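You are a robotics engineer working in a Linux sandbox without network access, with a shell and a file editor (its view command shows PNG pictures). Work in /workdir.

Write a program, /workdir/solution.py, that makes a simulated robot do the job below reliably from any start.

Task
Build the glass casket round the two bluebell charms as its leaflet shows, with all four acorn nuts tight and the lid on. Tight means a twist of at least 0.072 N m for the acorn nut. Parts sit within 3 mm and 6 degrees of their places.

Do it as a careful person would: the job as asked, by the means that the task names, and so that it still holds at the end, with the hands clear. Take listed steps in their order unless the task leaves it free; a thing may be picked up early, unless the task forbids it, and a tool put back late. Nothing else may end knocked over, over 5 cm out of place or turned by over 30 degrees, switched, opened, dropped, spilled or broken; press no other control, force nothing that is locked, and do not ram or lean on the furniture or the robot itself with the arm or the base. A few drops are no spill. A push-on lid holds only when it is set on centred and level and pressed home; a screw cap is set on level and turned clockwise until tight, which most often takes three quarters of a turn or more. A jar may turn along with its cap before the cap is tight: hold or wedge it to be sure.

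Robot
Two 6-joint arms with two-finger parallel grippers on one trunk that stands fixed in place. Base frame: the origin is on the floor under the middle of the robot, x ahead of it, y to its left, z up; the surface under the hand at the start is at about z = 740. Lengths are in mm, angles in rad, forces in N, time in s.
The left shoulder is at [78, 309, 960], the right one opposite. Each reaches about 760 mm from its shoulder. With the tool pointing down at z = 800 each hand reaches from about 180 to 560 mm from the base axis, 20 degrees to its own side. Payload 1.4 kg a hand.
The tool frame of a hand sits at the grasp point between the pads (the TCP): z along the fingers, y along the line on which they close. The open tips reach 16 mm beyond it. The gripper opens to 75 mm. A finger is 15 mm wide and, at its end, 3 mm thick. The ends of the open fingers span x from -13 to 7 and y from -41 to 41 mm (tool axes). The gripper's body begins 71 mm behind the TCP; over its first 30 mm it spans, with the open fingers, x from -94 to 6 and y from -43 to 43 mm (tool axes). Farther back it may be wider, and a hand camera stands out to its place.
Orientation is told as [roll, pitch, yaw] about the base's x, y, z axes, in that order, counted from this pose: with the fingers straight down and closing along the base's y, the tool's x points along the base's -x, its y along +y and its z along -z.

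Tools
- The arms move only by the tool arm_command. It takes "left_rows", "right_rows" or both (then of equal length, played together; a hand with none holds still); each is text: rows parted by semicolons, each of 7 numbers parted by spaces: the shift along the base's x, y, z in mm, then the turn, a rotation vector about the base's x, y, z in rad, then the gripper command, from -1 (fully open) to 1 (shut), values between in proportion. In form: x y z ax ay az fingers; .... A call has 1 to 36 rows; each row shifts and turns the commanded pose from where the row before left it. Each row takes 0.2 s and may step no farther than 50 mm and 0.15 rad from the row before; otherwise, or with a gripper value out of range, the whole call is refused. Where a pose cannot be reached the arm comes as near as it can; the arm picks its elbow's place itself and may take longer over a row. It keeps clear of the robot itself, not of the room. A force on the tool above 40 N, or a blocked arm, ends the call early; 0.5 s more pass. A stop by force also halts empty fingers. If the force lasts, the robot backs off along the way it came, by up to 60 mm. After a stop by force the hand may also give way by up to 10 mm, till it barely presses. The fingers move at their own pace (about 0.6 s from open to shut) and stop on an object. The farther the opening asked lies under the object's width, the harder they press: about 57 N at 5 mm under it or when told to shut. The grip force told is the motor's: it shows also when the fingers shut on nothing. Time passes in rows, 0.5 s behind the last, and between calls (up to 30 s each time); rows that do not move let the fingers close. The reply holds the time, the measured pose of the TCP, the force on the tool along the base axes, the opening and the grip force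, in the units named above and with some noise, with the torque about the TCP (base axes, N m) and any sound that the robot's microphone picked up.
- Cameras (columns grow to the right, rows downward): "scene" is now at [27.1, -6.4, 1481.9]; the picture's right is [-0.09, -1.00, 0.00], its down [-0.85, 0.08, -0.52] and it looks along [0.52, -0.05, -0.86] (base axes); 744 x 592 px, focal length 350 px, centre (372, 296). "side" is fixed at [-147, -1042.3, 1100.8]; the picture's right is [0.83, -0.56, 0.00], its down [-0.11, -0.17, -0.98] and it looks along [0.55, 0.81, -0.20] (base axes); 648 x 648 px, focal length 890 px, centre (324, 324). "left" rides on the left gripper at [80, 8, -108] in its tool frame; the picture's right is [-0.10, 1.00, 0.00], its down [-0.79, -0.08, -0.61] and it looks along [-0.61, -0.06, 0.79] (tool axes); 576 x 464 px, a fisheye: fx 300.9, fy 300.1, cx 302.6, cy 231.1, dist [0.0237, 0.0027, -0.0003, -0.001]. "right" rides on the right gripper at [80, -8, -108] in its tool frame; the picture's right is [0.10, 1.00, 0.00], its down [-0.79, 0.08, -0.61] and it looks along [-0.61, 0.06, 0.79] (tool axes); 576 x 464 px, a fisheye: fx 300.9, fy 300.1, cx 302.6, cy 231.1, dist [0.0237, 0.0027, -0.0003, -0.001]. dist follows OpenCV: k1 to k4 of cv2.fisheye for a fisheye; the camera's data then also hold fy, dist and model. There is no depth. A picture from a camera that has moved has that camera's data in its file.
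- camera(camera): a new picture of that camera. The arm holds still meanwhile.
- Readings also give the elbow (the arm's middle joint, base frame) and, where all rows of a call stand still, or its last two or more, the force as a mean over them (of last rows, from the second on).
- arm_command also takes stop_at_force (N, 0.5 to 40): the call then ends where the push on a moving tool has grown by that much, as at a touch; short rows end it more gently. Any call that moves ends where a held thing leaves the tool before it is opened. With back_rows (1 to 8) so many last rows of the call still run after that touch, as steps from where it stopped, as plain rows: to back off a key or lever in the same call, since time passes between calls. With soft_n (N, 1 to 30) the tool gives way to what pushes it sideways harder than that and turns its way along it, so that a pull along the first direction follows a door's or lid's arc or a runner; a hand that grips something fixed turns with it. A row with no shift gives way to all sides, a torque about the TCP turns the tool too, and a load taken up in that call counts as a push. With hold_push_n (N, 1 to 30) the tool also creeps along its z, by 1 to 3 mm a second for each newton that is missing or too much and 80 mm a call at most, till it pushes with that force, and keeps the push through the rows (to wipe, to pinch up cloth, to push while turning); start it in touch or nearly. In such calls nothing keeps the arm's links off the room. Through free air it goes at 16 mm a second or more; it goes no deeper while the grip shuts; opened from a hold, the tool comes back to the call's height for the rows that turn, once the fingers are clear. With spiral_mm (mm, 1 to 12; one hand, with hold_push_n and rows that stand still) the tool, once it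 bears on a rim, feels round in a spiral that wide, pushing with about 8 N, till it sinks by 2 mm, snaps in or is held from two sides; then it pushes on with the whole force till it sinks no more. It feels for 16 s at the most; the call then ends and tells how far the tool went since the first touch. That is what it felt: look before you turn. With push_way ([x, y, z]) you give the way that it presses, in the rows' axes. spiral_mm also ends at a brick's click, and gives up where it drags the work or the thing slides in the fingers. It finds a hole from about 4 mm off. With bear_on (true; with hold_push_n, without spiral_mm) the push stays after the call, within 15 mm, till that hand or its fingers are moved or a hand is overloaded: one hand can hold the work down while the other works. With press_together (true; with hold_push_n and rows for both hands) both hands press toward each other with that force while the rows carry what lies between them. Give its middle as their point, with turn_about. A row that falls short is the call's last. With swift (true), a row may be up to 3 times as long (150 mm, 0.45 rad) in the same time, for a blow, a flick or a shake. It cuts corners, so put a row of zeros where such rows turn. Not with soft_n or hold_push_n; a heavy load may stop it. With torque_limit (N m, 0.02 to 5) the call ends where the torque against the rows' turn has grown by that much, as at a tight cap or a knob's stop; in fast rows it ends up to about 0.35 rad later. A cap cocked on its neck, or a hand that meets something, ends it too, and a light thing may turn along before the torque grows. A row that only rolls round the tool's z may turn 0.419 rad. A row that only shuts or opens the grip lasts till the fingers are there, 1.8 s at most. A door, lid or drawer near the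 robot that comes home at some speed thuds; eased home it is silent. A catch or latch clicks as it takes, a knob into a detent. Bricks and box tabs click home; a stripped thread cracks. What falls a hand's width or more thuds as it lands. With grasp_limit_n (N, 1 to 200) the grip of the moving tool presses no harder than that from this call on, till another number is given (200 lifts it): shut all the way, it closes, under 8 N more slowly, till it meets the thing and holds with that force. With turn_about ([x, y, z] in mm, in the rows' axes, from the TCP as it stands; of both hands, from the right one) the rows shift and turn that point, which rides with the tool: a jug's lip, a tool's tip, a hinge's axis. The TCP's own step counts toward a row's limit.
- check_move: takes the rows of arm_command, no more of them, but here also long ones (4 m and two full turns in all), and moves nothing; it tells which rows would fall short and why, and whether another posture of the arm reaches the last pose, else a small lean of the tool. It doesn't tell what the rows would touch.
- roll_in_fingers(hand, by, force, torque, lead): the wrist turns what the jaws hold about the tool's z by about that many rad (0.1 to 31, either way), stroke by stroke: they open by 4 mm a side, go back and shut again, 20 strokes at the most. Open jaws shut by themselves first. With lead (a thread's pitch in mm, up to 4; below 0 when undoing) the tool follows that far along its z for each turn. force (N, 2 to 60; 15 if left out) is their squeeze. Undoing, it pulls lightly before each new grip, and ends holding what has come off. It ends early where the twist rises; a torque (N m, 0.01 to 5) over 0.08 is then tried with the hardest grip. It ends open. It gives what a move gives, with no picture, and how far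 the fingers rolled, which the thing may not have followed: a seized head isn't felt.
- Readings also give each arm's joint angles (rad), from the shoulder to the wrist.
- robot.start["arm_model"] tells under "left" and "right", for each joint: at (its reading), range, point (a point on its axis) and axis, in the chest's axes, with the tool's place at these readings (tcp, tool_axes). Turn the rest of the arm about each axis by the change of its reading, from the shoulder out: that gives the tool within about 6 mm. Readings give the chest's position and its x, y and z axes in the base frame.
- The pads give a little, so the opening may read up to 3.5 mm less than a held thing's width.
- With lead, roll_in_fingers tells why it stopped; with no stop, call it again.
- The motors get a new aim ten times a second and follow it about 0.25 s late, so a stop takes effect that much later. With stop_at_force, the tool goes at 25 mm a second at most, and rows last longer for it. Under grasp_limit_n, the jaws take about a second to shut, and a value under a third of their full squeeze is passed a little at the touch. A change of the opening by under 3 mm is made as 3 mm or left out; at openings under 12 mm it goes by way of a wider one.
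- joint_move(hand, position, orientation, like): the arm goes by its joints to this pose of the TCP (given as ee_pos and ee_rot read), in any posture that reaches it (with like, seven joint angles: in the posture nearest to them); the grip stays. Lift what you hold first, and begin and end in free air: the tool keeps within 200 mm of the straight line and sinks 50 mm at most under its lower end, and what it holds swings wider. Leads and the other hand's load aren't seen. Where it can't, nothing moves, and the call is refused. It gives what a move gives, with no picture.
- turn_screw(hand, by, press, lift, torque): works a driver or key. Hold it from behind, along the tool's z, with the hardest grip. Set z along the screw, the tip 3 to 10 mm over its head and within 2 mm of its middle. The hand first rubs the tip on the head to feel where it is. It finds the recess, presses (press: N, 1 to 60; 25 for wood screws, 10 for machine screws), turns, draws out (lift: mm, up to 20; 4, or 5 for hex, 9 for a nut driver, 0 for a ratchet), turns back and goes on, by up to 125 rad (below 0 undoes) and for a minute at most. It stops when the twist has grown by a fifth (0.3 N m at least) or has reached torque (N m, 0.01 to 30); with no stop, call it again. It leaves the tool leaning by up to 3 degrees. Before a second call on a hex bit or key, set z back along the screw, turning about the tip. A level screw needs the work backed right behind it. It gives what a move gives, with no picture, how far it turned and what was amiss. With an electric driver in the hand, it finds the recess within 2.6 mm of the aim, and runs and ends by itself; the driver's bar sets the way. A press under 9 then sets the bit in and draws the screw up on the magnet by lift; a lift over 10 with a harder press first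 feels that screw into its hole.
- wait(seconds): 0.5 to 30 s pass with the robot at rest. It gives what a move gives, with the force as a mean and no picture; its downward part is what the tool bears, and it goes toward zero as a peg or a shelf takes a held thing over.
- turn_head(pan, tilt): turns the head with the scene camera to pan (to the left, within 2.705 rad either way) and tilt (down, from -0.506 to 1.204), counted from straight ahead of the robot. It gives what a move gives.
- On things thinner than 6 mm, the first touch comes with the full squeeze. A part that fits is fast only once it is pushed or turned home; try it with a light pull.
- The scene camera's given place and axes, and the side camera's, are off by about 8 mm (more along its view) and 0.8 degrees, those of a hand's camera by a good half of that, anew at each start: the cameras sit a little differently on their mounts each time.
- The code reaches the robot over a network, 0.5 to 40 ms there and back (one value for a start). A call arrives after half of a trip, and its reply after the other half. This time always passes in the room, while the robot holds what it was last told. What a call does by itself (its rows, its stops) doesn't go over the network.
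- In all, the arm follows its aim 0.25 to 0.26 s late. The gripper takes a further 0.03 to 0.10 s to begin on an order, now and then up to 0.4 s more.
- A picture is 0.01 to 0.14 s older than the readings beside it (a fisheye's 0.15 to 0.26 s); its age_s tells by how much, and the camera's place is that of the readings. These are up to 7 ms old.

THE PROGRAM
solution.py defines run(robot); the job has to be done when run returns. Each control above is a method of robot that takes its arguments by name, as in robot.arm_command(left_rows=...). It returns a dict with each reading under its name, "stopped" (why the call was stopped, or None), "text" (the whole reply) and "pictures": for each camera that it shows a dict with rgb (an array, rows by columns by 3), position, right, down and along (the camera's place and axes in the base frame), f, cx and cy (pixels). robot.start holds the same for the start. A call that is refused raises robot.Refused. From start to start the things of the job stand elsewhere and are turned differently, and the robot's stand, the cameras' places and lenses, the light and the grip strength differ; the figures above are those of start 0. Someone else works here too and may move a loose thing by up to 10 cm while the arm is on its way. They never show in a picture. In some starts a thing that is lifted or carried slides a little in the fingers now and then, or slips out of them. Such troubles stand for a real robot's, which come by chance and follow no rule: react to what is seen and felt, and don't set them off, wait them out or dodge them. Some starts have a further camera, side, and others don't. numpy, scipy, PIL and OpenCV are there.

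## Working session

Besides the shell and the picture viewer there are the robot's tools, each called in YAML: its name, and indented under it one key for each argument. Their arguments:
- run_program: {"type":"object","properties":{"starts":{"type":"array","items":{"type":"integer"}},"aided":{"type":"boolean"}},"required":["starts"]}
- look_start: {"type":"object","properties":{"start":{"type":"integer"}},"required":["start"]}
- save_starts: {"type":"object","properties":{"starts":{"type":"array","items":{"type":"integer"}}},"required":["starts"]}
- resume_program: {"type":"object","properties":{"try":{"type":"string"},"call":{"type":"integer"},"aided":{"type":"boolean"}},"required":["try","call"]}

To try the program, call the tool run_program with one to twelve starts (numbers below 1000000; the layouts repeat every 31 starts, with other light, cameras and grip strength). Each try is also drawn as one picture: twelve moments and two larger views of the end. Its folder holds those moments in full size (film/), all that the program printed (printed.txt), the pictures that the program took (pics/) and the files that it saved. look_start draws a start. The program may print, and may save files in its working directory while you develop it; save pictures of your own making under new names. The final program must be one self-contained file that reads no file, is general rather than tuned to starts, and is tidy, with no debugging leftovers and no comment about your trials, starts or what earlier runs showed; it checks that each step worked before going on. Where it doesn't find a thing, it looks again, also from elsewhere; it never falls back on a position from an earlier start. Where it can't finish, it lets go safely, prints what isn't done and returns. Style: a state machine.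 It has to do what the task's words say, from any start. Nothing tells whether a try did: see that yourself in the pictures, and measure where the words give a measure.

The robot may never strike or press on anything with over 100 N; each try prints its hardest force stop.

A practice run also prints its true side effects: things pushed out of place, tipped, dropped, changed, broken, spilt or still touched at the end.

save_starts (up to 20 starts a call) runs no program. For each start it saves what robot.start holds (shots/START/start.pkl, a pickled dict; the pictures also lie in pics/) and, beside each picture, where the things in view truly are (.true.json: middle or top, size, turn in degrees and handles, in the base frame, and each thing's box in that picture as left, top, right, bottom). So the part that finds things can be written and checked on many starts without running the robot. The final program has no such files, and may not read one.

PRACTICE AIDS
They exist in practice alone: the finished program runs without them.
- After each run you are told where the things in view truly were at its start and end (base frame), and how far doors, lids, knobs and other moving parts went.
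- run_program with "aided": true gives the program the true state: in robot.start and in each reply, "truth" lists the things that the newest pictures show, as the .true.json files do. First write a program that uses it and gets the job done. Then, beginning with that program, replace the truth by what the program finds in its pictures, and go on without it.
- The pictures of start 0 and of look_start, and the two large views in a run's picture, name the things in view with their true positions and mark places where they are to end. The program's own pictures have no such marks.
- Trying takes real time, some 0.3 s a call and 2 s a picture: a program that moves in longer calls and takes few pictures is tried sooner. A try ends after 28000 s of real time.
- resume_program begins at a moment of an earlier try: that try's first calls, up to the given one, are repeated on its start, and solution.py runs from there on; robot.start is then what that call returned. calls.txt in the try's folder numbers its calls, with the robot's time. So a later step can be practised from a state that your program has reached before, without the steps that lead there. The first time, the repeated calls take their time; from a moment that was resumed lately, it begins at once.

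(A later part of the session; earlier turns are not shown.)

```bash
cd /workdir; cat src/h_worker.py src/i_reach.py
```

```text
# ---------------------------------------------------------------- fetching and seating parts

RADIUS = {"cushion": 58, "lid": 66, "charm": 36, "nut": 22}


class Worker(Surveyor):
    """Handles single parts, looking before each grasp and each fit."""

    site = None

    def confirm(self, view, thing):
        """Corrects a part's pose by a look from just above it. Tells how far off it was."""
        before, carrier = thing.pose, self.carrier(thing)
        if carrier is not None:
            if not sight(self, view, carrier) and not sight(self, view, carrier, within=110):
                raise Lost(carrier)
            spread = (2, 0.3, 0.05, 0.01, 0.002, 0.005) if thing.kind in PANES else (1, 1, 0.3, 0.01, 0.01, 0.02)
            fit = refine([view.brass(400) if thing.kind == "charm" else view], thing.shape, thing.pose, spread, 4, axes=thing.pose[:3, :3])
            say('   confirm', thing.kind, fit.score, dif(thing.pose, fit.pose))
            thing.pose, found = fit.pose, fit.score > 0.18
        elif thing.kind == "nut":
            found = self.confirm_nut(view, thing)
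        elif thing.kind == "charm":
            view = view.lit(thing.place)
            starts = slide(view, thing.shape, [thing.pose], span_of(view, thing.middle, 6), True)
            fit = best(refine([view], thing.shape, T, (20, 20, 0.2, 0.002, 0.002, 0.03), 3) for T in starts)
            say('   confirm charm', fit.score, fit.pose is not None and dif(thing.pose, fit.pose))
            found = fit.score > 0.18
            thing.pose = fit.pose if found else thing.pose
        elif rests(thing.kind, thing.pose):
            found = sight(self, view, thing, 25)
        else:
            fit = search(view, thing.shape, thing.pose, 25)
            found = fit.score > 0.25
            thing.put(fit.pose if found else thing.pose)
        if not found:
            raise Lost(thing)
        return norm(thing.place - before[:3, 3])

    def confirm_nut(self, view, nut):
        match, move = outline_match(view.brass(), nut.pose, span_of(view, nut.middle, 6))
        line = view.ray(view.pixel(nut.middle) + move) @ view.pose[:3, :3].T
        miss = np.cross(line, np.cross(view.pose[:3, 3] - nut.middle, line))
        say('   confirm nut', match, miss)
        if match < 0.35:
            return False
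        nut.views = nut.views + [view]
        fit = fit_nut(nut.views, nut.middle, levels_at(self.scene, nut.middle, 6), 7, stands(nut))
        say('   refit nut', fit.score, dif(nut.pose, fit.pose))
        if fit.pose[:3, 2] @ nut.pose[:3, 2] < 0.9:
            nut.pose = fit.pose
            raise Trouble("a nut lies otherwise than it seemed to")
        nut.pose = shift(*miss[:2]) @ nut.pose
        return True

    def take_hold(self, thing, plan):
        arm, grip = plan.arm, plan.grip
        say('take', thing.kind, arm.name, 'tilt', round(grip.tilt / DEG), 'cost', plan.cost, show(thing.pose), '->', show(plan.target))
        arm.grip = 1 - grip.opening / 37.5
        for _ in range(3):
            arm.travel(above(arm, thing.pose @ grip.pose, {"nut": 28, "charm": 28, "rack": 60}.get(thing.kind, 42)))
            if self.confirm(arm.look(), thing) < 8:
                break
        if arm.spare(thing.pose @ grip.pose) < 3:
            raise Trouble("the %s is out of reach" % thing.kind)
        grasp(arm, thing, grip)
        arm.plan, arm.origin = plan, thing.pose
        return arm

    def fetch(self, thing, plan):
        """Picks a part up the way that the plan says, and lifts it clear."""
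        arm, carrier = self.take_hold(thing, plan), self.carrier(thing)
        if carrier is not None:
            seat, carrier.anchor = carrier.parts.pop(thing), None
            if carrier.kind == "rack":
                thing.groove = seat
        if thing.kind == "charm" or stands(thing):
            self.measure_hold(arm)
        arm.rise(30)
        return arm

    def measure_hold(self, arm):
        """Looks where a charm or nut has come to sit between the pads, while its height is still known."""
        arm.send([], hold=1)
        thing, view = arm.held, arm.look()
        T = arm.pose @ arm.hold
        fit = refine([view.brass(400) if thing.kind == "charm" else view], thing.shape, T, (2, 0.3, 0.1, 0.005, 0.005, 0.04), 6,
                     axes=rz(heading(arm.pose @ pose(DOWN))))
        say('   gripped', thing.kind, fit.score, fit.count, dif(arm.hold, inv(arm.pose) @ fit.pose))
        if fit.score > 0.2:
            arm.hold = inv(arm.pose) @ fit.pose

    def check_hold(self, arm, view, loose=1.0):
        """Corrects the pose of the held part, which may have slid down or swung between the pads."""
        thing, T = arm.held, arm.pose @ arm.hold
        if thing.kind in (*PANES, "nut"):
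            return
        spread, axes = np.array((3, 1, 3, 0.03, 0.05, 0.02)) * loose, arm.pose[:3, :3]
        if thing.kind == "charm":
            view, spread, axes = view.brass(400), (0.3, 0.2, 0.5, 0.005, 0.02, 0.01), rz(heading(arm.pose @ pose(DOWN)))
        fit, pads = refine([view], thing.shape, T, spread, 6, axes=axes), arm.pose @ shift(1, 0, 13)
        starts = [shift(z=-drop) @ pads @ pose(ry(swing)) @ inv(pads) @ T
                  for drop in np.arange(0, 9, 1.5) for swing in np.arange(-24, 25, 3) * DEG]
        rival = best(refine([view], thing.shape, start, spread, 6, axes=axes) for start in slide(view, thing.shape, starts, 1)[:8])
        say('   hold', thing.kind, fit.score, fit.count, dif(arm.hold, inv(arm.pose) @ fit.pose), rival.score, rival.pose is not None and dif(fit.pose, rival.pose))
        fit = rival if rival.score > fit.score + 0.05 else fit
        if fit.score > 0.2:
            arm.hold = inv(arm.pose) @ fit.pose

    def set_down(self, arm, target):
        """Sets the held part on the table or its board."""
        thing = arm.held
        arm.travel(above(arm, target @ inv(arm.hold), 25))
        if thing.kind not in SMALL:
            self.check_hold(arm, arm.look(), 1 + (thing.kind == "rim"))
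            if arm.spare(target @ inv(arm.hold)) < 5 or arm.room(target @ inv(arm.hold), table=False) < -3:
                arm.hold = inv(arm.plan.grip.pose)
            arm.settle(above(arm, target @ inv(arm.hold), 10), (1.5, 1.5, 4), 1.5 * DEG, 3)
        press_down(arm, target @ inv(arm.hold), 0)
        say('   down', dif(target, arm.pose @ arm.hold))
        release(arm, arm.plan.grip.opening)
        if thing.kind != "nut" or stands(thing):
            thing.put(flat(*thing.place[:2], target[2, 3] if thing.kind == "rim" else TABLE, heading(thing.pose)))
        thing.studied = False

    def look_again(self, arm, thing):
        """Finds a large part that the hand has just let go of."""
        arm.send([], hold=1)
        view = arm.look()
        if not sight(self, view, thing, 25) and not sight(self, view, thing, within=60, turn=0.5):
            raise Lost(thing)

    def shift_to(self, thing, chosen):
        if chosen is None:
            raise Trouble("no way to move the " + thing.kind)
        self.set_down(self.fetch(thing, chosen), chosen.target)

    def line_up(self, arm, seat, height, within, holder=None):
        """Brings the held part to that height over its seat in the casket, by looks. Gives the hand's pose at the seat."""
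        holder = holder or self.base

        def goal(z):
            return shift(z=z) @ holder.pose @ seat @ inv(arm.hold)

        arm.travel(arm.within_reach(goal(height + 16)))
        for k in range(6):
            view = arm.look()
            self.check_hold(arm, view)
            if not sight(self, view, holder, 12 if k == 0 else 5, 0.25):
                raise Lost(holder)
            miss = between(arm.pose @ arm.hold, goal(height) @ arm.hold)
            say('   miss', miss[:3], miss[3:] / DEG)
            if k and norm(miss[:2]) < within * (0.9 + 0.1 * k) and abs(miss[5]) < within / 60 and abs(miss[2]) < 2.5:
                break
            if arm.spare(goal(0)) < 2:
                raise Trouble("the %s has swung too far in the fingers" % arm.held.kind)
            if k == 0:
                arm.glide(goal(height + 1), pace=6, hold=1)
            arm.settle(goal(height), (0.6 * within, 0.6 * within, 1.5), within / 90, 8)
            arm.send([], hold=1)
        holder.anchor = None
        return goal(0)

    def insert(self, arm, seat, entry, within, press=3.0, holder=None):
        """Slides the held part to its seat. `entry` is how far above it the part begins to go in."""
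        for attempt in range(3):
            goal = self.line_up(arm, seat, entry + 3 + 3 * attempt, within, holder)
            inside = shift(z=entry - 3) @ goal
            short = press_down(arm, inside, 1, beyond=1)
            say('   entry', short, dif(inside, arm.pose))
            for radius in (3.5, 5.0):
                if short > 0.5:
                    wiggle(arm, radius)
                    short = press_down(arm, inside, 2, beyond=1, follow=False)
                    say('   wiggle', short, dif(inside, arm.pose))
            if short <= 0.5:
                short = press_down(arm, goal, press)
                say('   end', short, dif(goal, arm.pose))
                if short < max(2, entry / 4):
                    return
            arm.rise(entry + 14 + goal[2, 3] - arm.pose[2, 3], 6)
        raise Trouble("the %s does not go to its seat" % arm.held.kind)

    def inspect(self, arm, thing):
        """From above a part in the casket, and then from the side, looks how it sits. Gives its pose in the casket."""
        arm.send([], hold=1)
        views, roll = [arm.look()], wrap(heading(arm.pose @ pose(DOWN)) - arm.azimuth(thing.place))
        if not sight(self, views[0], self.base, 12, 0.25):
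            raise Lost(self.base)
        arm.travel(arm.viewpoint(thing.middle, roll - 1.3 * np.sign(roll), distance=70))
        views.append(arm.look())
        sight(self, views[1], self.base, 12, 0.25)
        for view in views:
            register(view, self.base)
        if thing.kind in PANES:
            spread, starts = (1, 1, 3, 0.02, 0.02, 0.005), [shift(z=z) @ thing.pose for z in range(0, 46, 3)]
        else:
            views = [view.lit(thing.place) for view in views]
            spread, starts = (3, 3, 2, 0.05, 0.05, 0.08), [thing.pose] + slide(views[0], thing.shape, [thing.pose], 16, True)
        fits = [refine(views, thing.shape, T, spread, 6) for T in starts]
        fit = best(fits) if best(fits).score > fits[0].score + 0.03 else fits[0]
        say('   inspect', thing.kind, fit.score, fit.count, dif(self.base.parts[thing], inv(self.base.pose) @ fit.pose))
        if fit.score < 0.18:
            del self.base.parts[thing]
            raise Lost(thing)
        return inv(self.base.pose) @ fit.pose

    def put_back(self, arm):
        """Returns the held part to where it can lie."""
        thing = arm.held
        if thing.kind in PANES:
            rack = self.scene.one("rack")
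            self.insert(arm, thing.groove, 12, 0.9, 1, rack)
            release(arm, 14)
            rack.parts[thing] = thing.groove
        elif thing.kind == "rack":
            release(arm, arm.plan.grip.opening, 60)
        elif thing is self.base or thing.kind == "rim" and rests("rim", arm.origin):
            self.set_down(arm, arm.origin)
        else:
            poses = [T for T, _ in self.resting_poses(thing) if reach_cost(arm, T @ inv(arm.hold)) < 5 and arm.room(T @ inv(arm.hold), table=False) > 5]
            if not poses:
                raise Trouble("no place to put the %s down" % thing.kind)
            self.set_down(arm, poses[0])

    def spots(self, thing, count=24, arms=None):
        """Free places on the table that lie well for the arms, with what speaks against each."""
        radius, free = RADIUS.get(thing.kind, 78), self.scene.free_around(GRID, [thing])
        casket = self.site or self.base
        free = np.minimum(free, casket.distance(np.c_[GRID, np.full(len(GRID), TABLE + 4)]) - 25)
        near = np.min([norm(GRID - shoulder(arm.side)[:2], axis=1) for arm in arms or self.arms], axis=0)
        far = np.max([norm(GRID - shoulder(arm.side)[:2], axis=1) for arm in self.arms], axis=0)
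        cost = (np.maximum(near - 380, 0) + np.maximum(260 - near, 0)) / 25 + np.maximum(far - 400, 0) / 150
        cost += np.maximum(radius + 20 - free, 0) / 5
        cost[free < radius] = np.inf
        found = []
        for _ in range(count):
            i = cost.argmin()
            if cost[i] < np.inf:
                found.append((GRID[i], cost[i]))
                cost[norm(GRID - GRID[i], axis=1) < 30] = np.inf
        return found

    def resting_poses(self, thing, ways=None, arms=None):
        """Poses on the table, with their costs; with `ways`, those from which one of these leads on."""
        lies = thing.kind == "nut" and not stands(thing)
        poses = [(lying(spot, yaw, TABLE) if lies else flat(*spot, TABLE, yaw), cost)
                 for spot, cost in self.spots(thing, arms=arms) for yaw in np.arange(12) * np.pi / 6]
        poses = [(T, cost + (0 if ways is None else onward_cost(ways, T))) for T, cost in poses]
        return sorted((entry for entry in poses if entry[1] < np.inf), key=lambda entry: entry[1])

    def put_aside(self, thing):
        if thing.kind in SMALL and not thing.studied:
            self.study(thing)
        self.shift_to(thing, plan(self, thing, self.resting_poses(thing)))

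    def plan_for(self, thing, seats, most_tilt=np.inf):
        """A plan that takes a part to one of its seats in the casket, if need be after laying it down elsewhere."""
        targets = [(self.base.pose @ seat, 0) for seat in seats]
        for k in range(4):
            if thing.kind in SMALL and not thing.studied and self.carrier(thing) is None:
                self.study(thing)
            choices = [grip for grip in grips(thing) if abs(grip.tilt) <= most_tilt]
            chosen = plan(self, thing, targets, choices)
            if chosen is not None and (chosen.cost < 20 + 10 * k or self.carrier(thing) is not None):
                return chosen
            staging = plan(self, thing, self.resting_poses(thing, endings(self, thing, targets, choices)))
            if staging is not None:
                self.shift_to(thing, staging)
            elif chosen is not None:
                return chosen
            else:
                self.free(thing)
        raise Trouble("no way to bring the %s to its seat" % thing.kind)


# ---------------------------------------------------------------- things beyond reach

def hook_pose(place, direction, bar, aside, pitch, margin):
    """Pose of the rim round a place, with one bar on the table `margin` beyond it and the rest pitched up."""
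    inner, half = (31, 51) if bar % 2 else (51, 31)
    edge = flat(*place[:2], TABLE + 0.5, direction) @ shift(margin + 13, aside * (half - margin))
    return edge @ pose(ry(pitch)) @ shift(-inner - 13) @ pose(rz(-bar * np.pi / 2))


class Gatherer(Worker):
    """Brings into reach what lies too far: small things with the rim as a rake, panes by sliding their rack."""

    rack_home = None

    def free(self, thing):
        """Makes a thing that cannot be picked up as it lies easier to get at."""
        loose = [other for other in self.scene.all("cushion", "lid", *SMALL) if other is not thing and self.carrier(other) is None]
        for other in sorted(loose, key=lambda other: norm(other.place - thing.place))[:3]:
            if pick_cost(self, other) < np.inf and pick_cost(self, thing, [other]) < pick_cost(self, thing) - 5:
                return self.put_aside(other)
        if thing.kind not in SMALL or self.carrier(self.scene.one("rim")) is not None:
            raise Trouble("the %s cannot be reached" % thing.kind)
        self.rake(thing)

    def free_run(self, arm, thing, direction):
        """The places through which a small thing can be drawn in that direction."""
        radius = 18 if thing.kind == "charm" else 10
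        ignore = self.scene.all(*SMALL) + self.scene.all("nut board") * bool(thing.corners()[:, 2].max() > TABLE + 17)
        run = thing.middle + np.outer(np.arange(0, 161, 8), rz(direction)[:, 0])
        room = self.scene.free_around(run, ignore)
        stop = (room < min(radius + 4, room[0] - 1)) | (np.array([arm.distance(p) for p in run]) < 570)
        return run[:np.r_[stop, True].argmax()]

    def rake_path(self, arm, grip, thing, start, run):
        """The rim's poses while it draws a thing along the run, as far as rim and hand stay clear."""
        skin, small, path, lift = Thing("rim", None).skin(), self.scene.all("rim", *SMALL), [], 0
        highest = 10 if thing.corners()[:, 2].max() > TABLE + 17 else 1.5
        for place in run:
            T = shift(*(place - run[0])) @ start
            while self.scene.clearance(apply(shift(z=lift) @ T, skin), small, table=False) < 1 and lift <= highest:
                lift += 1
            T = shift(z=lift) @ T
            hand = placed(arm.side, T @ grip.pose, hand_points(13))
            if lift > highest or self.scene.clearance(hand, small, table=False) < 1.5 or arm.spare(T @ grip.pose) < 8:
                break
            path.append(T)
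        return path

    def plan_rake(self, thing):
        """The best way to drop the rim over a thing and draw it nearer: a plan, and the rim's path."""
        rim, arm, radius = self.scene.one("rim"), self.nearest_arm(thing.middle), 17 if thing.kind == "charm" else 9
        outward, skin, starts = arm.azimuth(thing.middle), rim.skin(), []
        for grip in rake_grips():
            T = rim.pose @ grip.pose
            cost = reach_cost(arm, T) + room_cost(arm, T, grip.opening, rim, self.scene.all("rim board"))
            bars = [bar for bar in range(4) if rz(bar * np.pi / 2)[:, 0] @ grip.pose[:3, 3] < 0 and cost < np.inf]
            for bar, turn, aside, pitch, margin in itertools.product(
                    bars, np.arange(-48, 49, 8) * DEG, (-1, 0, 1), np.arange(0, 19, 3) * DEG, (3.5, 6, 10)):
                start = hook_pose(thing.middle, outward + turn, bar, aside, pitch, radius + margin)
                total = cost + reach_cost(arm, start @ grip.pose) * 1.5 + 25 / margin + 10 * pitch
                if total < np.inf and apply(start @ grip.pose, BULK_POINTS)[:, 2].min() > TABLE + 7:
                    starts.append((total, grip, start, outward + turn, margin))
        runs = {k: self.free_run(arm, thing, outward + np.pi + k * 8 * DEG) for k in range(-7, 8)}
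        chosen, route, least = None, None, np.inf
        for cost, grip, start, direction, margin in sorted(starts, key=lambda entry: entry[0]):
            if cost >= least:
                break
            landing = apply(start, skin)
            room = min(self.scene.clearance(landing, [rim, thing], table=False),
                       self.scene.clearance(landing, self.scene.all("rim", "nut board", "rim board", *SMALL), table=False) - 4)
            if room < 1:
                continue
            cost += max(4 - room, 0) + 4 * (thing.distance(landing).min() < 1)
            for k, run in runs.items():
                askew = abs(outward + k * 8 * DEG - direction)
                if askew > 25 * DEG or len(run) < 4 or cost + 8 * askew + max(arm.distance(run[-1]) - 610, 0) / 3 >= least:
                    continue
                path = self.rake_path(arm, grip, thing, start, run)
                end = run[max(len(path) - 2, 0)]
                total = cost + 8 * askew + max(arm.distance(end) - 610, 0) / 3
                if len(path) > 3 and total < least:
                    chosen, route, least = Plan(arm, grip, start, total), (path, end), total
        return chosen, route

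    def rake(self, thing):
        rim = self.scene.one("rim")
        chosen, route = self.plan_rake(thing)
        if chosen is None:
            raise Trouble("the %s cannot be raked" % thing.kind)
        path, end = route
        arm = self.fetch(rim, chosen)
        arm.travel(above(arm, path[0] @ inv(arm.hold), 30))
        self.check_hold(arm, arm.look(), 2)
        goals = [T @ inv(arm.hold) for T in path]
        if arm.spare(goals[0]) < 4:
            goals = [T @ chosen.grip.pose for T in path]
        arm.settle(shift(z=15) @ goals[0], (1.5, 1.5, 3), 1.0 * DEG, 5)
        say('   rake over', dif(goals[0], arm.pose), arm.spare(goals[0]))
        press_down(arm, goals[0], 0, beyond=1.5)
        say('   rake down', dif(goals[0], arm.pose)); arm.send([], hold=1); arm.look()
        for goal in goals[1:]:
            if arm.glide(shift(z=-1.5) @ goal, hold=0):
                break
        say('   rake end', dif(goals[-1], arm.pose)); arm.send([], hold=1); arm.look()
        arm.nudge(4 * unit(path[0][:3, 3] - path[-1][:3, 3]), hold=0)
        arm.rise(35)
        thing.put(shift(*(end - thing.middle)) @ thing.pose)
        for other in self.scene.all(*SMALL):
            other.studied &= norm(other.place - thing.place) > 150
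        self.set_down(arm, arm.origin)
        self.study(thing)

    def rack_cost(self, rack, T):
        """What speaks against sliding the rack to a pose."""
        step, footprint = between(rack.pose, T), np.array(frame(65, 95, 0, 16))
        way = [moved(rack.pose, step * u) for u in np.linspace(0, 1, 7)[1:]]
        points = np.vstack([apply(A, footprint) for A in way]) + 4 * UP
        now = self.scene.clearance(apply(rack.pose, footprint) + 4 * UP, [rack, *rack.parts], table=False)
        room = self.scene.clearance(points, [rack, *rack.parts], table=False)
        if room < min(4, now - 1) or self.scene.inside([T[:3, 3]])[0] < 55:
            return np.inf
        return max(15 - room, 0) / 3 + max(-self.scene.inside(apply(T, footprint)).min(), 0) / 8

    def plan_rack(self):
        """A plan that slides the rack to where the panes that are left can be picked up."""
        rack, targets, least = self.scene.one("rack"), [], np.inf
        pane = max(rack.parts, key=lambda pane: self.nearest_arm(pane.place).distance(pane.place))
        steps = itertools.product(range(-180, 21, 10), range(-150, 151, 15), [0], [0], [0], np.arange(-48, 49, 12) * DEG)
        for cost, step in sorted(((norm(step[:2]) / 12 + 8 * abs(step[5]), step) for step in steps)):
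            T = moved(rack.pose, np.array(step))
            there = T @ rack.parts[pane]
            arm = self.nearest_arm(there[:3, 3])
            if cost < least + 3 and arm.distance(there[:3, 3]) < 625:
                cost += min(grip.cost + 2 * reach_cost(arm, there @ grip.pose) for grip in grips(pane))
                cost += self.rack_cost(rack, T) if cost < least + 3 else np.inf
                if cost < np.inf:
                    targets.append((T, cost))
                    least = min(least, cost)
        chosen = plan(self, rack, targets, rail_grips())
        if chosen is None:
            inward = self.nearest_arm(rack.place).azimuth(rack.place) + np.pi
            targets = [shift(*45 * rz(inward + a)[:, 0]) @ rack.pose for a in (0, 0.3, -0.3, 0.6, -0.6)]
            chosen = plan(self, rack, [(T, self.rack_cost(rack, T) + k) for k, T in enumerate(targets)],
                          [grip for lean in (8, -8) for grip in rail_grips(lean * DEG)])
        return chosen

    def plan_rack_home(self):
        rack = self.scene.one("rack")
        step = between(self.rack_home, rack.pose)
        targets = [moved(self.rack_home, step * (*[min(left / norm(step[:3]), 1)] * 3, 0, 0, 0)) for left in (0, 12, 24, 34)]
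        return plan(self, rack, [(T, 2 * k + min(self.rack_cost(rack, T), 50)) for k, T in enumerate(targets)], rail_grips())

    def slide_rack(self, chosen):
        rack = self.scene.one("rack")
        if chosen is None:
            raise Trouble("no way to slide the rack")
        arm = self.take_hold(rack, chosen)
        self.rack_home = rack.pose if self.rack_home is None else self.rack_home
        start, goal = arm.pose, chosen.target @ inv(arm.hold)
        step = between(start, goal)
        count = int(max(norm(step[:3]) / 15, abs(step[5]) / 0.1)) + 1
        for u in np.r_[np.arange(1, count + 1) / count, 1]:
            if arm.glide(moved(start, step * u), pace=5, hold=0) or norm(arm.aim[:3, 3] - arm.reading[:3, 3]) > 18:
                break
        say('   slid', dif(goal, arm.pose), arm.force)
        release(arm, chosen.grip.opening, 65)
        rack.put(flat(*rack.place[:2], TABLE, heading(rack.pose)))
        self.look_again(arm, rack)
```

```bash
cd /workdir; cat src/j_nuts.py
```

```text
# ---------------------------------------------------------------- the acorn nuts

NUT_SEAT, THREAD, LEAD = POST_TOP + RIM_THICK, 4.4, 0.7
NUT_GRIPS = upright_nut_grips([0])
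RIM_BARS = [(x, y) for x in (-25, 0, 25) for y in (-37.5, 37.5)] + [(x, y) for x in (-57.5, 57.5) for y in (-8, 8)]
SPINNING_GRIP, TIGHTENING_GRIP, TIGHT = 11, 40, 0.105
FREE_TURNS = 5.7


def stood_up(grip, spots):
    """Poses in which a lying nut, held with this grip, can be let go to stand: upright, or so nearly that it rights itself."""
    for lean in np.arange(0, 21, 5) * DEG:
        T = pose(ry(lean * np.sign(grip.pose[0, 2])), (0, 0, 6.2 * np.sin(lean)))
        if apply(T @ grip.pose, BULK_POINTS)[:, 2].min() > 9:
            for (spot, cost), yaw in itertools.product(spots, np.arange(18) * np.pi / 9):
                yield flat(*spot, TABLE, yaw) @ T, cost + 20 * lean


class Fastener(Gatherer):
    """Stands the nuts up, starts them on their studs, runs them down and tightens them."""

    def stud_place(self, stud):
        return apply(self.base.pose, (*stud, NUT_SEAT))

    def stud_arm(self, stud):
        arm = self.nearest_arm(self.stud_place(stud))
        if not self.stroke_range(arm, stud):
            raise Trouble("a stud is out of reach")
        return arm

    def on_stud(self, stud, yaw, height=0.0):
        """Pose of a hand that holds a nut that high over the rim."""
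        return flat(*self.stud_place(stud) + height * UP, yaw) @ NUT_GRIPS[0].pose

    def stroke_range(self, arm, stud):
        """The hand's yaws, in clockwise order, through the longest stroke that it can make round a stud."""
        yaws = arm.azimuth(self.stud_place(stud)) + np.arange(120, -121, -7.5) * DEG
        fine = [min(arm.spare(self.on_stud(stud, yaw, z)) for z in (-5, 27)) > 10 for yaw in yaws]
        runs = [[yaw for yaw, _ in run] for good, run in itertools.groupby(zip(yaws, fine), lambda entry: entry[1]) if good]
        return max((run for run in runs if len(run) > 5), key=len, default=[])

    def uprighting(self, nut, arms):
        """A plan that stands a lying nut where one of the arms can take it from straight above."""
        ways = [(0, arm, grip) for arm in arms for grip in NUT_GRIPS[::2]]
        spots = [(spot, cost + onward_cost(ways, flat(*spot, TABLE, 0))) for spot, cost in self.spots(nut, 12, arms)]
        choices = [grip for grip in lying_nut_grips() if abs(grip.skew) < 0.01 and grip.pointing > 0.4]
        return plan(self, nut, lambda grip: stood_up(grip, spots), choices)

    def plan_nut(self, nut, stud):
        """A plan that takes a nut upright to a stud, after standing it up and bringing it near as needed."""
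        arm = self.stud_arm(stud)
        start = self.on_stud(stud, self.stroke_range(arm, stud)[0])
        for k in range(7):
            if not nut.studied:
                self.study(nut)
            if stands(nut):
                chosen = plan(self, nut, lambda grip: [(start @ inv(grip.pose), 0)], NUT_GRIPS, [arm])
                if chosen is not None and chosen.cost < 25 + 5 * k:
                    return chosen
                staging = None
            else:
                staging = self.uprighting(nut, [arm]) or self.uprighting(nut, self.arms)
            staging = staging or plan(self, nut, self.resting_poses(nut, arms=[arm])) or plan(self, nut, self.resting_poses(nut))
            if staging is None:
                self.free(nut)
            else:
                self.shift_to(nut, staging)
        raise Trouble("a nut does not come to stand within reach")

    def turn(self, arm, stud, yaws, height, **options):
        return arm.send([forward(arm.side, arm.motors(self.on_stud(stud, yaw, height))) for yaw in yaws], **options)

    def twist_felt(self, arm):
        return self.reply[arm.name + "_wrist_torque"][2]

    def held_over(self, arm, stud):
        """Looks where the held nut is, counted from its seat on a stud."""
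        arm.send([], hold=1)
        view = arm.look()
        register(view, self.base)
        return (view.pose @ inv(arm.mount) @ arm.hold)[:3, 3] - self.stud_place(stud)

    def start_nut(self, arm, stud):
        """Sets the held nut on its stud and gives it the first stroke. Lets go only where it is seen to be on the stud."""
        nut, yaws = arm.held, self.stroke_range(arm, stud)
        for attempt in range(3):
            seat = inv(self.base.pose) @ self.on_stud(stud, yaws[0]) @ arm.hold
            seat[:3, 3] = (*stud, NUT_SEAT)
            goal = self.line_up(arm, seat, THREAD + 4 + 2 * attempt, 0.5)
            height = THREAD + press_down(arm, shift(z=THREAD) @ goal, 0, beyond=3)
            say('   on stud', height, dif(goal, arm.pose))
            axis = shift(*self.stud_place(stud))
            stroke = [axis @ flat(0, 0, height - 7, yaw - yaws[0]) @ inv(axis) @ goal for yaw in yaws]
            arm.send([forward(arm.side, arm.motors(T)) for T in stroke])
            miss, low = self.held_over(arm, stud), arm.pose
            arm.rise(4, 4)
            pulled = self.held_over(arm, stud)
            say('   started', miss, 'pulled', pulled - miss, dif(low, arm.pose), arm.push)
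            caught = pulled[2] - miss[2] < 1.5
            if norm(miss[:2]) < 2.2 and height > THREAD - 2.5 or caught:
                press_down(arm, low, 0, beyond=1)
                nut.turned, nut.drag, nut.tried, arm.held = yaws[0] - yaws[-1], [], [], None
                self.base.parts[nut] = flat(*stud, NUT_SEAT, 0)
                self.base.put(self.base.pose)
                self.lift_off(arm, stud, yaws[-1])
                return
            arm.rise(20, 6)
        raise Trouble("a nut does not go on its stud")

    def lift_off(self, arm, stud, yaw):
        arm.grip = 1 - NUT_GRIPS[0].opening / 37.5
        self.turn(arm, stud, [yaw], 1, hold=3)
        self.turn(arm, stud, [yaw], 27, hold=0)

    def regrip(self, arm, nut, stud, yaw, force):
        """From just above a nut on its stud, looks, comes down and shuts the hand on it. Gives the hand's height."""
        view, self.base.anchor = arm.look(), None
        if not sight(self, view, self.base, 12, 0.25) and not sight(self, view, self.base, within=60, turn=0.8):
            raise Lost(self.base)
        height = max(THREAD - LEAD * nut.turned / (2 * np.pi), 0) * 0.5 + 2.8
        arm.glide(self.on_stud(stud, yaw, height + 2), hold=1)
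        arm.settle(self.on_stud(stud, yaw, height), (1.5, 1.5, 1.2), 1.0 * DEG, 3)
        arm.relax()
        if not 9 < arm.shut(force) < 16:
            self.lift_off(arm, stud, yaw)
            raise Lost(nut, "is not on its stud")
        return height

    def run_down(self, nut, stud):
        """Spins a started nut most of the way down, with a grip that slips before the casket would turn along."""
        arm = self.stud_arm(stud)
        yaws = self.stroke_range(arm, stud)
        while nut.turned + yaws[0] - yaws[-1] < 2 * np.pi * FREE_TURNS:
            arm.grip = 1 - NUT_GRIPS[0].opening / 37.5
            arm.travel(self.on_stud(stud, yaws[0], 27))
            height = self.regrip(arm, nut, stud, yaws[0], SPINNING_GRIP)
            self.turn(arm, stud, yaws, height - 7)
            say('   stroke', self.twist_felt(arm), arm.gap, arm.force)
            nut.turned += yaws[0] - yaws[-1]
            nut.drag.append(self.twist_felt(arm))
            self.lift_off(arm, stud, yaws[-1])
            yaws = self.stroke_range(arm, stud)

    def plan_steadying(self, arm, stud, shunned):
        """A short stroke, and a pose in which the other hand's shut fingers bear on the rim well away from it. With their cost."""
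        helper, yaws, poses = self.other(arm), self.stroke_range(arm, stud), []
        strokes = [yaws[i:i + 9] for i in range(0, max(len(yaws) - 8, 1), 2)] if yaws else []
        swept = [cKDTree(np.vstack([placed(arm.side, self.on_stud(stud, yaw, z), BULK_POINTS) for yaw in stroke[::4] for z in (2, 27)]))
                 for stroke in strokes]
        for (x, y), yaw, lean in itertools.product(RIM_BARS * bool(yaws), np.arange(24) * np.pi / 12, np.arange(-50, 51, 10) * DEG):
            T = hand_pose((0, 0, 0), heading(self.base.pose) + yaw, 0, lean)
            tips = apply(T, [(1, side, 16.5) for side in (-2.5, 2.5)])
            T[:3, 3] = self.stud_place((x, y)) - tips[tips[:, 2].argmin()]
            if norm(stud - (x, y)) > 90 and T[:2, 2] @ unit((self.stud_place(stud) - T[:3, 3])[:2]) > 0.3:
                askew = abs(np.cos(yaw) if abs(y) > 30 else np.sin(yaw))
                cost = reach_cost(helper, T) + 5 * askew + max(120 - norm(stud - (x, y)), 0) / 4
                poses.append((cost + 15 * shunned.count((arm, (x, y))), (x, y), T))
        chosen = (np.inf, None, None, None)
        for cost, bar, T in sorted(poses, key=lambda entry: entry[0]):
            if cost >= chosen[0]:
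                break
            apart = [tree.query(placed(helper.side, T, BULK_POINTS))[0].min() for tree in swept]
            cost += max(110 - max(apart), 0) / 3 + room_cost(helper, T, 0, self.scene.one("rim"))
            if max(apart) > 40 and cost < chosen[0]:
                chosen = (cost, strokes[np.argmax(apart)], bar, inv(self.base.pose) @ T)
        return chosen

    def plan_tightening(self, nut, stud):
        """Which arm turns, through which yaws, and where the other one bears on the casket. What failed before is shunned."""
        cost, yaws, bar, bearing, arm = min(((*self.plan_steadying(arm, stud, nut.tried), arm) for arm in self.arms), key=lambda way: way[0])
        if cost == np.inf:
            raise Trouble("no way to steady the casket")
        say('   steady', arm.name[0], stud, bar, round(cost))
        nut.tried.append((arm, bar))
        return arm, yaws, bearing

    def tighten(self, nut, stud):
        """Turns a nut in small steps until it is felt to be tight, while the other hand holds the casket down."""
        arm, yaws, bearing = self.plan_tightening(nut, stud)
        helper = self.other(arm)
        arm.grip, helper.grip = 1 - NUT_GRIPS[0].opening / 37.5, 1.0
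        arm.travel(self.on_stud(stud, yaws[0], 27))
        arm.busy = helper.busy = True
        helper.travel(above(helper, self.base.pose @ bearing, 40))
        sight(self, helper.look(), self.base, 12, 0.25)
        helper.settle(shift(z=10) @ self.base.pose @ bearing, (1.5, 1.5, 3), 1.5 * DEG, 4)
        self.base.anchor = None
        miss = press_down(helper, self.base.pose @ bearing, 3, beyond=4)
        say('   helper', miss, dif(self.base.pose @ bearing, helper.pose), helper.force)
        if abs(miss) > 3.5:
            raise Trouble("the %s hand misses the rim" % helper.name)
        drag = []
        for yaw in yaws:
            self.turn(arm, stud, [yaw], 27)
            drag.append(self.twist_felt(arm))
        say('   drag', np.round(drag, 3), np.round(nut.drag, 3))
        tight = TIGHT + max(np.median(drag[1:]), 0.025)
        for _ in range(40):
            self.turn(arm, stud, yaws[::-1], 27)
            height, felt = self.regrip(arm, nut, stud, yaws[0], TIGHTENING_GRIP), []
            for yaw in yaws:
                self.turn(arm, stud, [yaw], height - 5)
                felt.append(self.twist_felt(arm))
                if len(felt) > 2 and min(felt[-2:]) > tight:
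                    break
            say('   felt', felt, arm.gap)
            self.lift_off(arm, stud, yaw)
            if min(felt[-2:]) > tight:
                helper.rise(40)
                arm.busy = helper.busy = False
                return
        raise Trouble("a nut does not get tight")
```

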